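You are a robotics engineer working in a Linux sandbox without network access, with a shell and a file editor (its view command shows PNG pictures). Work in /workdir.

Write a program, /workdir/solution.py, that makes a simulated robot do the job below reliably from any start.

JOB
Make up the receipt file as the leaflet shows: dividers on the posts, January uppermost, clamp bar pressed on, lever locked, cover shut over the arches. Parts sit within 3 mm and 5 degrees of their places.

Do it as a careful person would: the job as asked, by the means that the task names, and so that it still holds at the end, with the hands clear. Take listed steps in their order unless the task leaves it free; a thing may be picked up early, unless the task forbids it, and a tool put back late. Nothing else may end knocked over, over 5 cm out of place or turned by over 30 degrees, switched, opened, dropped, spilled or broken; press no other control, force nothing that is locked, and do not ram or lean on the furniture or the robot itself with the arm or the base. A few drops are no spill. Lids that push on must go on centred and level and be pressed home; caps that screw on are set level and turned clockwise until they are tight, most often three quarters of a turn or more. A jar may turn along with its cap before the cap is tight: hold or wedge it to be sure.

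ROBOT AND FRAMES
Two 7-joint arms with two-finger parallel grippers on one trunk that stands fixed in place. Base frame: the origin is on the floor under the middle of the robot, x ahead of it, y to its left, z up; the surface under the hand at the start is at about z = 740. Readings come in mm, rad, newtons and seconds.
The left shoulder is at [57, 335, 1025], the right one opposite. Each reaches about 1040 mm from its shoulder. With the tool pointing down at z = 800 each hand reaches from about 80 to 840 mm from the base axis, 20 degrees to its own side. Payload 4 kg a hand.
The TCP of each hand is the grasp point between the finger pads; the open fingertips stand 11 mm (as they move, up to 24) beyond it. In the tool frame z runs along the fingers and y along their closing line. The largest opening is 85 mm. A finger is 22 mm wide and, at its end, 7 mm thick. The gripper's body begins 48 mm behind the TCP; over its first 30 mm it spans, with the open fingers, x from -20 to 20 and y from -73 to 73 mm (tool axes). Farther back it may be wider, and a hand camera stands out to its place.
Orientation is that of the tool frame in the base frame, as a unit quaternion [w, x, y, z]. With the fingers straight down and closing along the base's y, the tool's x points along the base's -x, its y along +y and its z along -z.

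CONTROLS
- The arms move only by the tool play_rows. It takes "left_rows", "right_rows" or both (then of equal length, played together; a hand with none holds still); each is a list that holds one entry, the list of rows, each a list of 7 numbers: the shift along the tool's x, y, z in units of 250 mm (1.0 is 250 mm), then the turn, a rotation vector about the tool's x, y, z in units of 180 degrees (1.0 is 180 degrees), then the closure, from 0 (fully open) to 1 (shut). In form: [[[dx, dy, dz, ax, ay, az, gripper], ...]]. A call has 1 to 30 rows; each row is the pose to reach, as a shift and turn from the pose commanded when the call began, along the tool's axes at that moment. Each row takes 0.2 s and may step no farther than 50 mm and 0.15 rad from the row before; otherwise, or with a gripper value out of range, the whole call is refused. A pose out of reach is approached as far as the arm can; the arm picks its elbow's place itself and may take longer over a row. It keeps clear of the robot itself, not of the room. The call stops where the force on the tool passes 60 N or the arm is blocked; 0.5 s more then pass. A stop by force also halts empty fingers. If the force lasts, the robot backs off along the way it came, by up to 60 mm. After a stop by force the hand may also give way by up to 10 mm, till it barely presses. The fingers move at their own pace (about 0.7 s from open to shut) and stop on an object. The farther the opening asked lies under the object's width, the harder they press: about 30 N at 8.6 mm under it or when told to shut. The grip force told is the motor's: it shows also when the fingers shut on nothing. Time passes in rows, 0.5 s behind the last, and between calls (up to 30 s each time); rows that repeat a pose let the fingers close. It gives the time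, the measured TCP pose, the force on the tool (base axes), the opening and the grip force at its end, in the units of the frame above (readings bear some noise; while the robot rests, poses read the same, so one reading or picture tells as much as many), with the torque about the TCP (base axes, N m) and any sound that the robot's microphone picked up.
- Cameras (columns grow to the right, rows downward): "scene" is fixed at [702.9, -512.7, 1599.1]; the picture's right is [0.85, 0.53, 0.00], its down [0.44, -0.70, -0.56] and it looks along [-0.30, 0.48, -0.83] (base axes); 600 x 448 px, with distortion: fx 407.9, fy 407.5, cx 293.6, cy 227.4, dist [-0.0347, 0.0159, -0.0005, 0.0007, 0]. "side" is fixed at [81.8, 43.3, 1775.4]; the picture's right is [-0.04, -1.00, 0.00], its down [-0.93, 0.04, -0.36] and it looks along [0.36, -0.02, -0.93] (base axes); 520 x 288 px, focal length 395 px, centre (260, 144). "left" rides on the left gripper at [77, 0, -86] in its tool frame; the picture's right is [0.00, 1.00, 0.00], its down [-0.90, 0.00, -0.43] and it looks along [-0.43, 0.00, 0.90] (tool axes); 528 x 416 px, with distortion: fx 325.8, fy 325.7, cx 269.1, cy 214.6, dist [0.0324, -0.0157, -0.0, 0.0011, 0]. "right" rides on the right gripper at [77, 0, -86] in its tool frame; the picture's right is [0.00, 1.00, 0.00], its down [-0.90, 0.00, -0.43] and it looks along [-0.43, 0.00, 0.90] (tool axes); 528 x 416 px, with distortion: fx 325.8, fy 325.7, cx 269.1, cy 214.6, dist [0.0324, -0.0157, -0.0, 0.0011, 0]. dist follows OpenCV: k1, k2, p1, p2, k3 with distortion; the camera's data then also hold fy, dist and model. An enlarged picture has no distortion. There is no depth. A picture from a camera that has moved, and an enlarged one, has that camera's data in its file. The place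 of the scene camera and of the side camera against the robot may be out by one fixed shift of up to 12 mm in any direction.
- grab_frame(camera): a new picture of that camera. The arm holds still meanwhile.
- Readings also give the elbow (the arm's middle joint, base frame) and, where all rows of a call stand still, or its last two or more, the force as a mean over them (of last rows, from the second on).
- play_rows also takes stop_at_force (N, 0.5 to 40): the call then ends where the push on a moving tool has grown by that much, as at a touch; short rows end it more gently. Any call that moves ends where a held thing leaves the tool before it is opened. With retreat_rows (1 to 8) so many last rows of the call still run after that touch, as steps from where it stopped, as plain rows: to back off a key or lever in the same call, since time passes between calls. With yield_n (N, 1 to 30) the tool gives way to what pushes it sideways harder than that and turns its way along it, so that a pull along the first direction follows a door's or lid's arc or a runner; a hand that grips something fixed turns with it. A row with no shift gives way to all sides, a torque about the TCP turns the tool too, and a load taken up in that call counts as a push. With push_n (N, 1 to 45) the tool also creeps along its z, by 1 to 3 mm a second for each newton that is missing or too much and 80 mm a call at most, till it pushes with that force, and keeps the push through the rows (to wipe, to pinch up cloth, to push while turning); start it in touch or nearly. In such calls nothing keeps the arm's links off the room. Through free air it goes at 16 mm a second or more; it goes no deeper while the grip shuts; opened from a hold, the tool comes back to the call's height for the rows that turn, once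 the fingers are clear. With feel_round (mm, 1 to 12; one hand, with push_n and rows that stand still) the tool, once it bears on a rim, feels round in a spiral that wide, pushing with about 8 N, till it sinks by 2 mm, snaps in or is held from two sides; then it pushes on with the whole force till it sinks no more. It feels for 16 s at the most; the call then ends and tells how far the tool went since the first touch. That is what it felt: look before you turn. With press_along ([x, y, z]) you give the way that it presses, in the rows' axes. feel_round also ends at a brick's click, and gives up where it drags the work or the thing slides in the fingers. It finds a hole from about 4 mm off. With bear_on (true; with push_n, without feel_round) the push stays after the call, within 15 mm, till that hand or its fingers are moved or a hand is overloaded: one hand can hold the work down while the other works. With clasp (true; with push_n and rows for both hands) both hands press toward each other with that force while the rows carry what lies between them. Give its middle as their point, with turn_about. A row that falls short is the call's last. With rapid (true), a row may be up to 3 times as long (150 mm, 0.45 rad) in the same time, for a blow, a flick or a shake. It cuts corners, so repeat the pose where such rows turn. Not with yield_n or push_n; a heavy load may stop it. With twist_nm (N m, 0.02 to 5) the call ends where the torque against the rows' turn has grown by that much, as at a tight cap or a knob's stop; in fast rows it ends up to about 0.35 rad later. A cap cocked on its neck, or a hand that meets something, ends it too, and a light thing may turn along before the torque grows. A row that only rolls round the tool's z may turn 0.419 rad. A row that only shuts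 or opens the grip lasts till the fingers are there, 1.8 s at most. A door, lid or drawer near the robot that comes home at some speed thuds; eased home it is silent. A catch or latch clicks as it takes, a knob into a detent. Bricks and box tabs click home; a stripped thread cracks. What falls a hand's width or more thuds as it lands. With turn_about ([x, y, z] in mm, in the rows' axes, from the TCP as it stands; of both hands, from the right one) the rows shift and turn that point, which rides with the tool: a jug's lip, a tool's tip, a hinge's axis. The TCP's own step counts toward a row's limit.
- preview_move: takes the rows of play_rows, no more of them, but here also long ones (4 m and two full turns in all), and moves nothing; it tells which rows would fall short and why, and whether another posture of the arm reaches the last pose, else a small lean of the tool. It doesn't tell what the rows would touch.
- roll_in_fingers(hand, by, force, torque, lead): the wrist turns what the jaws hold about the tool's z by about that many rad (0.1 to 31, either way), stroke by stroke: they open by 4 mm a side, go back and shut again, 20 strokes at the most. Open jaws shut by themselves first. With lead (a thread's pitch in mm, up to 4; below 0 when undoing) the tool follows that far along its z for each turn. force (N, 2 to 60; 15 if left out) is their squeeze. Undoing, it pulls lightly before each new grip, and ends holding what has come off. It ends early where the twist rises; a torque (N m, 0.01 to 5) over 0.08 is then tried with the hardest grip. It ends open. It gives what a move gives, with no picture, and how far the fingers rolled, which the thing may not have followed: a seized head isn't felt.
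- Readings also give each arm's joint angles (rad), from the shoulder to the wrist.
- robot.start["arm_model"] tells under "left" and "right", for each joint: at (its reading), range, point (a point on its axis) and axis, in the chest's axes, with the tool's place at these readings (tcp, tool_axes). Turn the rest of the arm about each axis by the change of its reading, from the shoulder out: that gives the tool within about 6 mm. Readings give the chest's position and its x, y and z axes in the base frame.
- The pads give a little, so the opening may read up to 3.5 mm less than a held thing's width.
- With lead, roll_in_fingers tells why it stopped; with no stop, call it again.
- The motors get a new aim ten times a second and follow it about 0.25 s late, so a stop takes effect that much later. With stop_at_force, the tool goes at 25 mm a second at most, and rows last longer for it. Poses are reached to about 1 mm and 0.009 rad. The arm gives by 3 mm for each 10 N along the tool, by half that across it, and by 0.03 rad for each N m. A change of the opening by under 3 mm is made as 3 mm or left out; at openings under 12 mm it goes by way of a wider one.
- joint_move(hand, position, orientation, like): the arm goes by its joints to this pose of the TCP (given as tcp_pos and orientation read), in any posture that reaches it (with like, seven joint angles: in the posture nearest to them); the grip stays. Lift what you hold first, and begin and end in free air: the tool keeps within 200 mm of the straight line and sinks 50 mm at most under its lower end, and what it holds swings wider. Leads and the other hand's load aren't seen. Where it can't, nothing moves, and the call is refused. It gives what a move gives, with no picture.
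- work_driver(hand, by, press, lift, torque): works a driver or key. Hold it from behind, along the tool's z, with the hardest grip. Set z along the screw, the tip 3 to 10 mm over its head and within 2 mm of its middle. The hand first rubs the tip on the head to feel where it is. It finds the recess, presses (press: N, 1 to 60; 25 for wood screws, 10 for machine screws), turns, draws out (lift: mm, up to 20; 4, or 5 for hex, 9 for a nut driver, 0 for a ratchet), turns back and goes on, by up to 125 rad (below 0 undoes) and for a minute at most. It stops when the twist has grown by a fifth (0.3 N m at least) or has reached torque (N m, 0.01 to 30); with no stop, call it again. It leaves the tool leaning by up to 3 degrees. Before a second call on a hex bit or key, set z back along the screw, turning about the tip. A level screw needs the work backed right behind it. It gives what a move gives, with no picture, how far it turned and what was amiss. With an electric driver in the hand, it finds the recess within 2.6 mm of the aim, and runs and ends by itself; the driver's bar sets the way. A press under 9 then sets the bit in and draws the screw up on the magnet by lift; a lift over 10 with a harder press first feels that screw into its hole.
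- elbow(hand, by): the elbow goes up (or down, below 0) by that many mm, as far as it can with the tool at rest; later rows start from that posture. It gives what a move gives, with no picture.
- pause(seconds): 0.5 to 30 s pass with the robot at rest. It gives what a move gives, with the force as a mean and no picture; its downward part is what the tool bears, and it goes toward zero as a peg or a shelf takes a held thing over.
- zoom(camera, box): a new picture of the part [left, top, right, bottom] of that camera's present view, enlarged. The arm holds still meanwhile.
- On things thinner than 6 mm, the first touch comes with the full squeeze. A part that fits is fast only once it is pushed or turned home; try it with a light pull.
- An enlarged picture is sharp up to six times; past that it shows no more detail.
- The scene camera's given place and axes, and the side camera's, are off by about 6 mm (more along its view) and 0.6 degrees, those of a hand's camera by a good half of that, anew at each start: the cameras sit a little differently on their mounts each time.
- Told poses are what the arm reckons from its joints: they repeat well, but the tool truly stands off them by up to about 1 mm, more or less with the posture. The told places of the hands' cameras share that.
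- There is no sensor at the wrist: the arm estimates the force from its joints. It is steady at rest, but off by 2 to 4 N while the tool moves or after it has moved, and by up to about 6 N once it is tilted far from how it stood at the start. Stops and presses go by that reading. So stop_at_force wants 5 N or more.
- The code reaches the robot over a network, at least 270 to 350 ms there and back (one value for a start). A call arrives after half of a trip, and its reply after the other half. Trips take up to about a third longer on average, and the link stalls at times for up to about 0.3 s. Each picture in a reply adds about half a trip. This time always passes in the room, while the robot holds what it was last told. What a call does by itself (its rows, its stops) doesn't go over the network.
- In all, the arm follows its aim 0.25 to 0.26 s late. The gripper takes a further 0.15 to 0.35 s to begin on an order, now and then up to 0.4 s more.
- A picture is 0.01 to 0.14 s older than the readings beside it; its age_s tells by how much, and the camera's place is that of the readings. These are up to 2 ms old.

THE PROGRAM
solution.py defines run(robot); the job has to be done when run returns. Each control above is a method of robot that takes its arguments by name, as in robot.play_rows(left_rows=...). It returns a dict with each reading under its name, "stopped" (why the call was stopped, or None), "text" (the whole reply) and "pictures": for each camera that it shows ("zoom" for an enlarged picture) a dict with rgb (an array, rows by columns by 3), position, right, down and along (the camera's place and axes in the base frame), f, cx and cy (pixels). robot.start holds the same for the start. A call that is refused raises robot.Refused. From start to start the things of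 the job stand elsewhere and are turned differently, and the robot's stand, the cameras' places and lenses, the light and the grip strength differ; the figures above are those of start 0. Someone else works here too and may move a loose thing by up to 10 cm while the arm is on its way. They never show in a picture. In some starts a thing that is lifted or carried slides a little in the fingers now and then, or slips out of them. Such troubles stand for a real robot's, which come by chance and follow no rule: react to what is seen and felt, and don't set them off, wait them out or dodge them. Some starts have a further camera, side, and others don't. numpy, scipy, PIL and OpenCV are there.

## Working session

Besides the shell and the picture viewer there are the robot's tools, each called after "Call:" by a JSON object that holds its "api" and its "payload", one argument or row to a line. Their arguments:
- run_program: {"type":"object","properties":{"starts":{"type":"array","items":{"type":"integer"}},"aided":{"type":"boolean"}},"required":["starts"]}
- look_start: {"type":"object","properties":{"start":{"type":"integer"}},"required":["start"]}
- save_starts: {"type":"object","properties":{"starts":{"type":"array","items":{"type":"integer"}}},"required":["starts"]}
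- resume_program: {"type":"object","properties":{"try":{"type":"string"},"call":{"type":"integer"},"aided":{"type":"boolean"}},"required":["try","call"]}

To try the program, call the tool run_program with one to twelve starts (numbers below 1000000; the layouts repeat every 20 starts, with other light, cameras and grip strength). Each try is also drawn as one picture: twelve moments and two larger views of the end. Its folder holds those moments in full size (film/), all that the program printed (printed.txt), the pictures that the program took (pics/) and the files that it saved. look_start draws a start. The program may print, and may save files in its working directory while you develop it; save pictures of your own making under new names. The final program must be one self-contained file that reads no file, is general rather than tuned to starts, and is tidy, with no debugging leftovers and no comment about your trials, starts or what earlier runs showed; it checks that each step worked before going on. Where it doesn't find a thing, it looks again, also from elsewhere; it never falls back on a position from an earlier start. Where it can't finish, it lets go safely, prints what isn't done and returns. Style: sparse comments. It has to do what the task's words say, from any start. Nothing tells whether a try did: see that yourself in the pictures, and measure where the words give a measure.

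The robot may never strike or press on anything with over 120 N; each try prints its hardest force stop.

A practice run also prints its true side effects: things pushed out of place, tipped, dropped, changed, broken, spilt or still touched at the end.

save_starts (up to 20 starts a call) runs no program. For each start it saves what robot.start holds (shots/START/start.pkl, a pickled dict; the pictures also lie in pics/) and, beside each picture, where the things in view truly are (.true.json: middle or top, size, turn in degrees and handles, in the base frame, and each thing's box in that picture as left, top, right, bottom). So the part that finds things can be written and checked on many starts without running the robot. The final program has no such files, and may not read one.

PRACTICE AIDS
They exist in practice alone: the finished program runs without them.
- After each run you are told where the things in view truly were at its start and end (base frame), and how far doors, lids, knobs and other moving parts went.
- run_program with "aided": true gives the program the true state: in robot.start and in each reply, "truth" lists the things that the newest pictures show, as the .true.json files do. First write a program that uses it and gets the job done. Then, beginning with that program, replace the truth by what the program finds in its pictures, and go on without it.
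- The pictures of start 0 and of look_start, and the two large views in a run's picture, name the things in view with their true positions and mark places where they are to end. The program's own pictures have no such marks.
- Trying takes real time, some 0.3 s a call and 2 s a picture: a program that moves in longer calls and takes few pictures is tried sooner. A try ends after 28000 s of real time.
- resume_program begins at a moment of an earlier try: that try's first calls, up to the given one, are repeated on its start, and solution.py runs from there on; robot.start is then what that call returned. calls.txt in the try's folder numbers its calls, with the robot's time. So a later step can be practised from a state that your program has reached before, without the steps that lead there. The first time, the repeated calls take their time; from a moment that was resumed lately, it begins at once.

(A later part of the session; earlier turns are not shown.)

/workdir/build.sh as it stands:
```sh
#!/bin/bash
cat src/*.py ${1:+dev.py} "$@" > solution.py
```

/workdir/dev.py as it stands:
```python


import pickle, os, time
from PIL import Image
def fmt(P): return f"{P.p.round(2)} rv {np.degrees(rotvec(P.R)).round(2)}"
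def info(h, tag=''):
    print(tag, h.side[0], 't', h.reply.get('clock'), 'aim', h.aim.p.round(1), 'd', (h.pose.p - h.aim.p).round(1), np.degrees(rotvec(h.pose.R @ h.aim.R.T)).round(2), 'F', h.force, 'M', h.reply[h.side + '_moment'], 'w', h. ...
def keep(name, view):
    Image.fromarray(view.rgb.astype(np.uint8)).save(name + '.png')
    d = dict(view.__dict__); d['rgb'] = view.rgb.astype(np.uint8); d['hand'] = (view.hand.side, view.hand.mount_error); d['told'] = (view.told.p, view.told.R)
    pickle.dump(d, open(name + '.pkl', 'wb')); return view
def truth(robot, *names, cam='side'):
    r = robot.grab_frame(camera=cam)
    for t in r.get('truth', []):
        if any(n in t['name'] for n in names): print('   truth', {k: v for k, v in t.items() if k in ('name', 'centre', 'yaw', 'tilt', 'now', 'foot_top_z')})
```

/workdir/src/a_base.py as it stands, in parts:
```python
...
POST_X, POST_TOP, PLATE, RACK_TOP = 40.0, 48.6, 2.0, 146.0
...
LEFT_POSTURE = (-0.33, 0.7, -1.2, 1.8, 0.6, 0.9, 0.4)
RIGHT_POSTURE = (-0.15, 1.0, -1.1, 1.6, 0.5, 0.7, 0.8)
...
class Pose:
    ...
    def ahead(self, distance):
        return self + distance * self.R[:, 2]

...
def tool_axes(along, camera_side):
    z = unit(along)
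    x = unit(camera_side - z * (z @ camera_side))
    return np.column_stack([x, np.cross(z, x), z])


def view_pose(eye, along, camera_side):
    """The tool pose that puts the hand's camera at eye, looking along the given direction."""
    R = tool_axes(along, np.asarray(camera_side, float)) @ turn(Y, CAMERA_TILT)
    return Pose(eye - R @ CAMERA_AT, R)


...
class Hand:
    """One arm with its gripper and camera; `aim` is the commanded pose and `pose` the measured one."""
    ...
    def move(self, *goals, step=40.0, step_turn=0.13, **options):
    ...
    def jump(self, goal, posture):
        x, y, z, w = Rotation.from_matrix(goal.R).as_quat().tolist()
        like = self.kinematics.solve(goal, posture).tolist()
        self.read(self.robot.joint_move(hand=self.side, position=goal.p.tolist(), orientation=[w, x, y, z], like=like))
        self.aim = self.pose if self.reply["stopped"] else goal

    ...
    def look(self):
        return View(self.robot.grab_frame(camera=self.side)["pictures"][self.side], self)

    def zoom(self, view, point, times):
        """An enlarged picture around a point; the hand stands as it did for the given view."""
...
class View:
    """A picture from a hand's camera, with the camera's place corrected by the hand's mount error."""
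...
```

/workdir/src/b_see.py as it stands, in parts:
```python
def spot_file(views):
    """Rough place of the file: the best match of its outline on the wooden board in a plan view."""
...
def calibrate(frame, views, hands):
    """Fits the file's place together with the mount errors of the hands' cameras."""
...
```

```bash
cd /workdir; cat runs/013_start6/printed.txt | cut -c1-170 | grep -v "^ r t\|^shut\|^lifted"
```

```text
[ 383.26 -222.35  750.  ] rv [ 0.   0.  -0.1] [-0.2  -1.51 -0.55 -0.21  0.08  0.46] [-2.32 -0.04 -0.26 -0.08  0.19  0.25]
   truth {'name': 'filing board', 'centre': [465.0, -130.0, 758.0], 'yaw': -90.0, 'tilt': 0, 'foot_top_z': [740.0, 776.0]}
purple r t 22.5 aim [ 534.5 -103.9  957.4] d [ 0.4 -0.1 -0.2] [-0.1  -0.22 -0.15] F [-0.9  0.3  0.3] M [0.02, -0.08, -0.2] w 12.0 
   truth {'name': 'purple divider', 'centre': [535.0, 30.0, 822.0], 'yaw': -90.0, 'tilt': 91, 'foot_top_z': [748.0, 896.0]}
stage r t 38.1 aim [ 463.1 -442.2  859.6] d [-0.6  0.3 -0.3] [0.16 0.08 0.29] F [-0.2 -0.5 -1.6] M [0.21, 0.06, -0.2] w 1.2 
[-0.974  1.477 -0.916  0.963 -0.012  1.904  0.52 ]
file [ 383.29 -222.74  750.  ] rv [ 0.    0.   -0.06]
stage pred [ -1.63 -34.59  60.91] rv [-14.84   0.05   0.26] seen [  0.43 -35.92  58.82] rv [-14.84   0.05   0.24]
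hover pred [-0.09 -0.4  53.2 ] rv [-14.83  -0.03   0.  ] seen [-1.17 -0.89 52.96] rv [-14.83  -0.07   0.27]
down r t 50.8 aim [ 461.5 -406.   809.8] d [ 0.3  0.5 -0.5] [-0.05 -0.18  0.04] F [-0.5 -0.6 -0.1] M [-0.07, -0.11, -0.01] w 1.2 
   truth {'name': 'purple divider', 'centre': [382.0, -317.0, 785.0], 'yaw': -90.0, 'tilt': 15, 'foot_top_z': [754.0, 815.0]}
   truth {'name': 'purple divider', 'centre': [382.0, -318.0, 780.0], 'yaw': -90.0, 'tilt': 14, 'foot_top_z': [751.0, 809.0]}
   truth {'name': 'purple divider', 'centre': [382.0, -320.0, 780.0], 'yaw': -90.0, 'tilt': 13, 'foot_top_z': [751.0, 809.0]}
away r t 57.1 aim [ 480.2 -455.9  823.4] d [0.3 0.1 0.3] [-0.05 -0.18  0.04] F [ 1.   1.9 -1.5] M [0.26, 0.15, 0.21] w 12.0 
lies [-0.39 -1.14  0.91] rv [0.   0.   0.24]
   truth {'name': 'purple divider', 'centre': [382.0, -322.0, 752.0], 'yaw': -90.0, 'tilt': 0, 'foot_top_z': [751.0, 753.0]}
blue r t 62.5 aim [ 600.3 -194.   957.4] d [-0.2  0.9 -0.7] [-0.22 -0.07  0.05] F [-1.3 -1.2 -0.1] M [0.09, -0.09, -0.32] w 12.0 
   truth {'name': 'blue divider', 'centre': [601.0, -60.0, 822.0], 'yaw': -90.0, 'tilt': 91, 'foot_top_z': [748.0, 896.0]}
stage r t 78.9 aim [ 463.4 -442.6  859.5] d [ 0.7 -0.4 -0.6] [0.01 0.06 0.34] F [ 0.8  1.6 -2.4] M [0.23, 0.15, 0.27] w 1.2 
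[-0.984  1.499 -0.965  0.955  0.019  1.908  0.492]
file [ 383.21 -222.87  750.  ] rv [ 0.    0.   -0.09]
stage pred [ -0.29 -35.78  60.17] rv [-1.499e+01  1.000e-02  3.700e-01] seen [  1.01 -36.51  59.21] rv [-14.99   0.02   0.35]
hover pred [-5.000e-02 -1.700e-01  5.395e+01] rv [-14.89  -0.05  -0.07] seen [ 0.14 -0.56 53.79] rv [-14.89  -0.06  -0.02]
down r t 87.9 aim [ 461.6 -406.6  809.5] d [-0.  -0.3  0.1] [ 0.11 -0.06 -0.01] F [0.3 1.1 1.1] M [-0.14, -0.15, 0.04] w 1.2 
   truth {'name': 'blue divider', 'centre': [381.0, -318.0, 786.0], 'yaw': -90.0, 'tilt': 15, 'foot_top_z': [757.0, 815.0]}
   truth {'name': 'blue divider', 'centre': [381.0, -319.0, 781.0], 'yaw': -90.0, 'tilt': 13, 'foot_top_z': [753.0, 809.0]}
   truth {'name': 'blue divider', 'centre': [382.0, -320.0, 781.0], 'yaw': -90.0, 'tilt': 13, 'foot_top_z': [753.0, 810.0]}
away r t 94.1 aim [ 480.2 -456.7  822.7] d [-0.3 -0.2  0.9] [ 0.03 -0.01  0.48] F [-0.2 -0.1  0.4] M [0.07, 0.07, -0.23] w 12.0 
lies [ 1.29 -1.3   2.9 ] rv [0.   0.   0.21]
   truth {'name': 'blue divider', 'centre': [384.0, -323.0, 753.0], 'yaw': -90.0, 'tilt': 0, 'foot_top_z': [752.0, 754.0]}
green r t 99.5 aim [ 556.4 -133.9  957.4] d [-0.5  0.1  0.5] [-0.04  0.29  0.4 ] F [ 0.  -1.  -0.5] M [0.2, -0.11, -0.13] w 12.0 
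   truth {'name': 'green divider', 'centre': [557.0, 0.0, 822.0], 'yaw': -90.0, 'tilt': 91, 'foot_top_z': [748.0, 896.0]}
stage r t 116.1 aim [ 463.2 -442.3  859.3] d [-0.9  0.3 -0.6] [ 0.17 -0.33 -0.2 ] F [-0.5  0.5 -2.1] M [0.22, 0.17, -0.07] w 1.2 
[-0.998  1.501 -0.984  0.976  0.033  1.888  0.483]
file [ 383.26 -222.79  750.  ] rv [ 0.    0.   -0.09]
stage pred [ 1.000e-02 -3.432e+01  6.013e+01] rv [-14.83  -0.31  -0.24] seen [  1.39 -35.03  57.22] rv [-14.83  -0.31  -0.21]
hover pred [ 0.18  0.12 53.74] rv [-15.17   0.21  -0.12] seen [ 0.45 -0.37 53.73] rv [-15.17   0.2   -0.06]
down r t 128.8 aim [ 461.4 -406.2  812.1] d [ 0.  -0.1 -0.6] [-0.17  0.19 -0.09] F [-0.3 -0.4 -0.5] M [0.09, -0.06, -0.18] w 1.2 
away r t 132.4 aim [ 480.  -456.1  825.6] d [-0.4  0.2 -0.2] [-0.17  0.19 -0.09] F [ 0.8  0.7 -0.1] M [-0.11, -0.03, -0.08] w 12.0 
lies [ 1.24 -1.59  3.41] rv [0.   0.   0.03]
   truth {'name': 'green divider', 'centre': [383.0, -323.0, 754.0], 'yaw': -90.0, 'tilt': 0, 'foot_top_z': [753.0, 755.0]}
pink r t 137.7 aim [ 622.3 -224.1  957.4] d [-0.4  0.6  0.1] [ 0.08 -0.13  0.01] F [ 0.6 -0.1 -0.2] M [0.06, -0.01, -0.15] w 12.0 
   truth {'name': 'pink divider', 'centre': [623.0, -90.0, 822.0], 'yaw': -90.0, 'tilt': 91, 'foot_top_z': [748.0, 896.0]}
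stage r t 152.8 aim [ 463.6 -443.1  859.7] d [-0.5 -0.2  0.2] [-0.07 -0.21 -0.09] F [-0.6 -0.5  0.5] M [-0.08, -0.02, -0.14] w 1.2 
[-1.007  1.518 -1.04   0.969  0.073  1.895  0.449]
file [ 383.22 -222.86  750.  ] rv [ 0.   0.  -0.1]
stage pred [ 2.000e-02 -3.510e+01  6.027e+01] rv [-15.06  -0.2   -0.11] seen [  1.67 -35.66  58.41] rv [-15.06  -0.2   -0.1 ]
hover pred [-2.02 -0.55 53.35] rv [-15.11  -0.04   0.24] seen [-1.96 -1.11 53.31] rv [-15.11  -0.05   0.26]
down r t 169.1 aim [ 461.8 -407.1  812.5] d [-0.2 -0.3 -0.1] [0.11 0.19 0.23] F [ 1.3 -0.3 -0.4] M [-0.07, -0.04, 0.05] w 1.2 
away r t 172.6 aim [ 480.4 -457.   826. ] d [ 0.1 -0.1 -0.3] [0.11 0.19 0.23] F [1.1 2.4 0. ] M [-0.24, 0.19, 0.11] w 12.0 
lies [ 1.41 -1.35  6.03] rv [0.   0.   0.18]
   truth {'name': 'pink divider', 'centre': [384.0, -323.0, 755.0], 'yaw': -90.0, 'tilt': 0, 'foot_top_z': [754.0, 756.0]}
orange r t 178.1 aim [512.5 -73.9 957.4] d [-2.2 -0.  -0.2] [-0.1   0.31  0.22] F [-0.4  0.6 -1.6] M [0.13, -0.01, -0.18] w 12.0 
   truth {'name': 'orange divider', 'centre': [513.0, 60.0, 822.0], 'yaw': -90.0, 'tilt': 91, 'foot_top_z': [748.0, 896.0]}
stage r t 195.2 aim [ 463.3 -442.9  859.5] d [-0.  -0.   0.4] [ 0.14 -0.46  0.15] F [ 0.  -0.3 -0.9] M [0.09, 0.05, -0.03] w 1.2 
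[-1.011  1.536 -1.075  0.962  0.096  1.904  0.433]
file [ 383.18 -222.85  750.  ] rv [ 0.    0.   -0.09]
stage pred [ -0.11 -35.14  60.79] rv [-14.86  -0.48   0.08] seen [  1.45 -36.15  59.  ] rv [-14.86  -0.49   0.21]
hover pred [-0.36 -0.26 53.76] rv [-15.11  -0.04  -0.11] seen [-0.61 -0.72 53.47] rv [-15.11  -0.04  -0.12]
down r t 209.1 aim [ 461.7 -406.5  813.5] d [ 0.3 -0.8  0.1] [ 0.2   0.09 -0.05] F [-0.3  0.4 -1.6] M [0.12, 0.07, 0.05] w 1.2 
away r t 212.7 aim [ 480.3 -456.6  826.8] d [-0.3 -0.2  0.3] [ 0.2   0.09 -0.05] F [ 0.  -0.7 -0.9] M [0.15, 0.18, -0.12] w 12.0 
lies [ 1.49 -1.52  6.36] rv [0.   0.   0.18]
   truth {'name': 'orange divider', 'centre': [384.0, -323.0, 756.0], 'yaw': -90.0, 'tilt': 0, 'foot_top_z': [755.0, 758.0]}
yellow r t 218.1 aim [ 578.4 -164.   957.4] d [-0.6 -0.1  1.2] [ 0.19 -0.34  0.16] F [-0.2 -0.6 -1.5] M [0.29, -0.14, -0.05] w 12.0 
   truth {'name': 'yellow divider', 'centre': [579.0, -30.0, 822.0], 'yaw': -90.0, 'tilt': 91, 'foot_top_z': [748.0, 896.0]}
stage r t 234.3 aim [ 462.3 -443.7  859. ] d [-0.2 -0.7  0.8] [ 0.05 -0.13  0.13] F [ 0.1  1.1 -0.5] M [-0.11, 0.09, 0.01] w 1.2 
[-1.016  1.546 -1.103  0.958  0.119  1.911  0.408]
file [ 383.26 -222.91  750.  ] rv [ 0.    0.   -0.09]
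stage pred [ -0.63 -35.78  61.42] rv [-14.95  -0.14   0.11] seen [  0.91 -36.85  59.36] rv [-14.95  -0.13   0.03]
hover pred [-4.000e-02  2.000e-01  5.444e+01] rv [-14.95   0.28   0.12] seen [-2.100e-01 -1.000e-02  5.398e+01] rv [-14.95   0.28   0.13]
down r t 250.5 aim [ 461.3 -407.4  814.4] d [-0.2 -0.6 -0.4] [-0.1   0.18  0.03] F [-0.2  0.  -1.4] M [0.06, 0.12, -0.15] w 1.2 
away r t 254.1 aim [ 480.2 -457.3  827.7] d [-0.2 -0.2 -0.5] [-0.1   0.18  0.03] F [-1.4  0.6 -1.7] M [0.06, -0.02, -0.19] w 12.0 
lies None
   truth {'name': 'yellow divider', 'centre': [384.0, -323.0, 757.0], 'yaw': -90.0, 'tilt': 0, 'foot_top_z': [756.0, 759.0]}
```

```bash
cd /workdir
cat > d5.py <<'E'

import json
SLOTS = ['orange', 'purple', 'green', 'yellow', 'blue', 'pink']
def run(robot):
    L, R = Hand(robot, 'left'), Hand(robot, 'right')
    views = [keep('start_' + h.side, View(robot.start['pictures'][h.side], h)) for h in (L, R)]
    F = spot_file(views)
    R.jump(F @ view_pose([40, -170, 420], -Z, Y), RIGHT_POSTURE); views.append(keep('r_over', R.look()))
    L.jump(F @ view_pose([20, 240, 420], -Z, -Y), LEFT_POSTURE); views.append(keep('l_over', L.look()))
    L.move(F @ view_pose([-20, -10, 400], -Z, -Y)); v = keep('l_top', L.look()); views.append(v)
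    R.move(F @ view_pose([186, 150, 380], [0, 0.35, -1], Y)); rv = keep('r_rack', R.look()); views.append(rv)
    F = rack = calibrate(F, views, [L, R]); print(fmt(F), L.mount_error.round(2), R.mount_error.round(2))
    T = {}
    for c in ('side', 'scene'):
        try: T.update({t['name']: t for t in robot.grab_frame(camera=c)['truth']})
        except robot.Refused: pass
        if 'clamp bar' in T: break
    a = np.radians(20)
    grip = Pose([0, -202, 6], tool_axes([0, np.cos(a), -np.sin(a)], Z))
    for name in ('purple', 'yellow', 'orange'):
        k = SLOTS.index(name)
        D = rack @ Pose([129 + 22 * k, 393 - 30 * k, RACK_TOP])
        R.opening = 12
        R.move((D @ grip).ahead(-45) + 40 * Z)
        w = keep(name + '_look', R.look())
        keep(name + '_lookz', R.zoom(w, D @ [0, -100, 0], 1.8))
    T.update({t['name']: t for t in robot.grab_frame(camera='right')['truth']})
    json.dump(T, open('truth.json', 'w'))
    b = np.array(T['clamp bar']['centre'])
    R.opening = 85
    R.move(R.aim + 40 * Z, F @ view_pose([150, -100, 400], -Z, Y)); keep('bar_over', R.look())
    keep('bar_l', L.zoom(v, b, 3))
    if b[1] < F.p[1] + 50:
        R.move(view_pose(b + [0, 0, 230], -Z, Y)); w = keep('bar_topf', R.look()); keep('bar_top', R.zoom(w, b, 2))
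        R.move(view_pose(b + [-90, -90, 200], [90, 90, -200], Y)); w = R.look(); keep('bar_obl', R.zoom(w, b, 2))
    pickle.dump((F.p, F.R, L.mount_error, R.mount_error), open('cal.pk', 'wb'))
E
./build.sh d5.py
```

```text
(no output)
```

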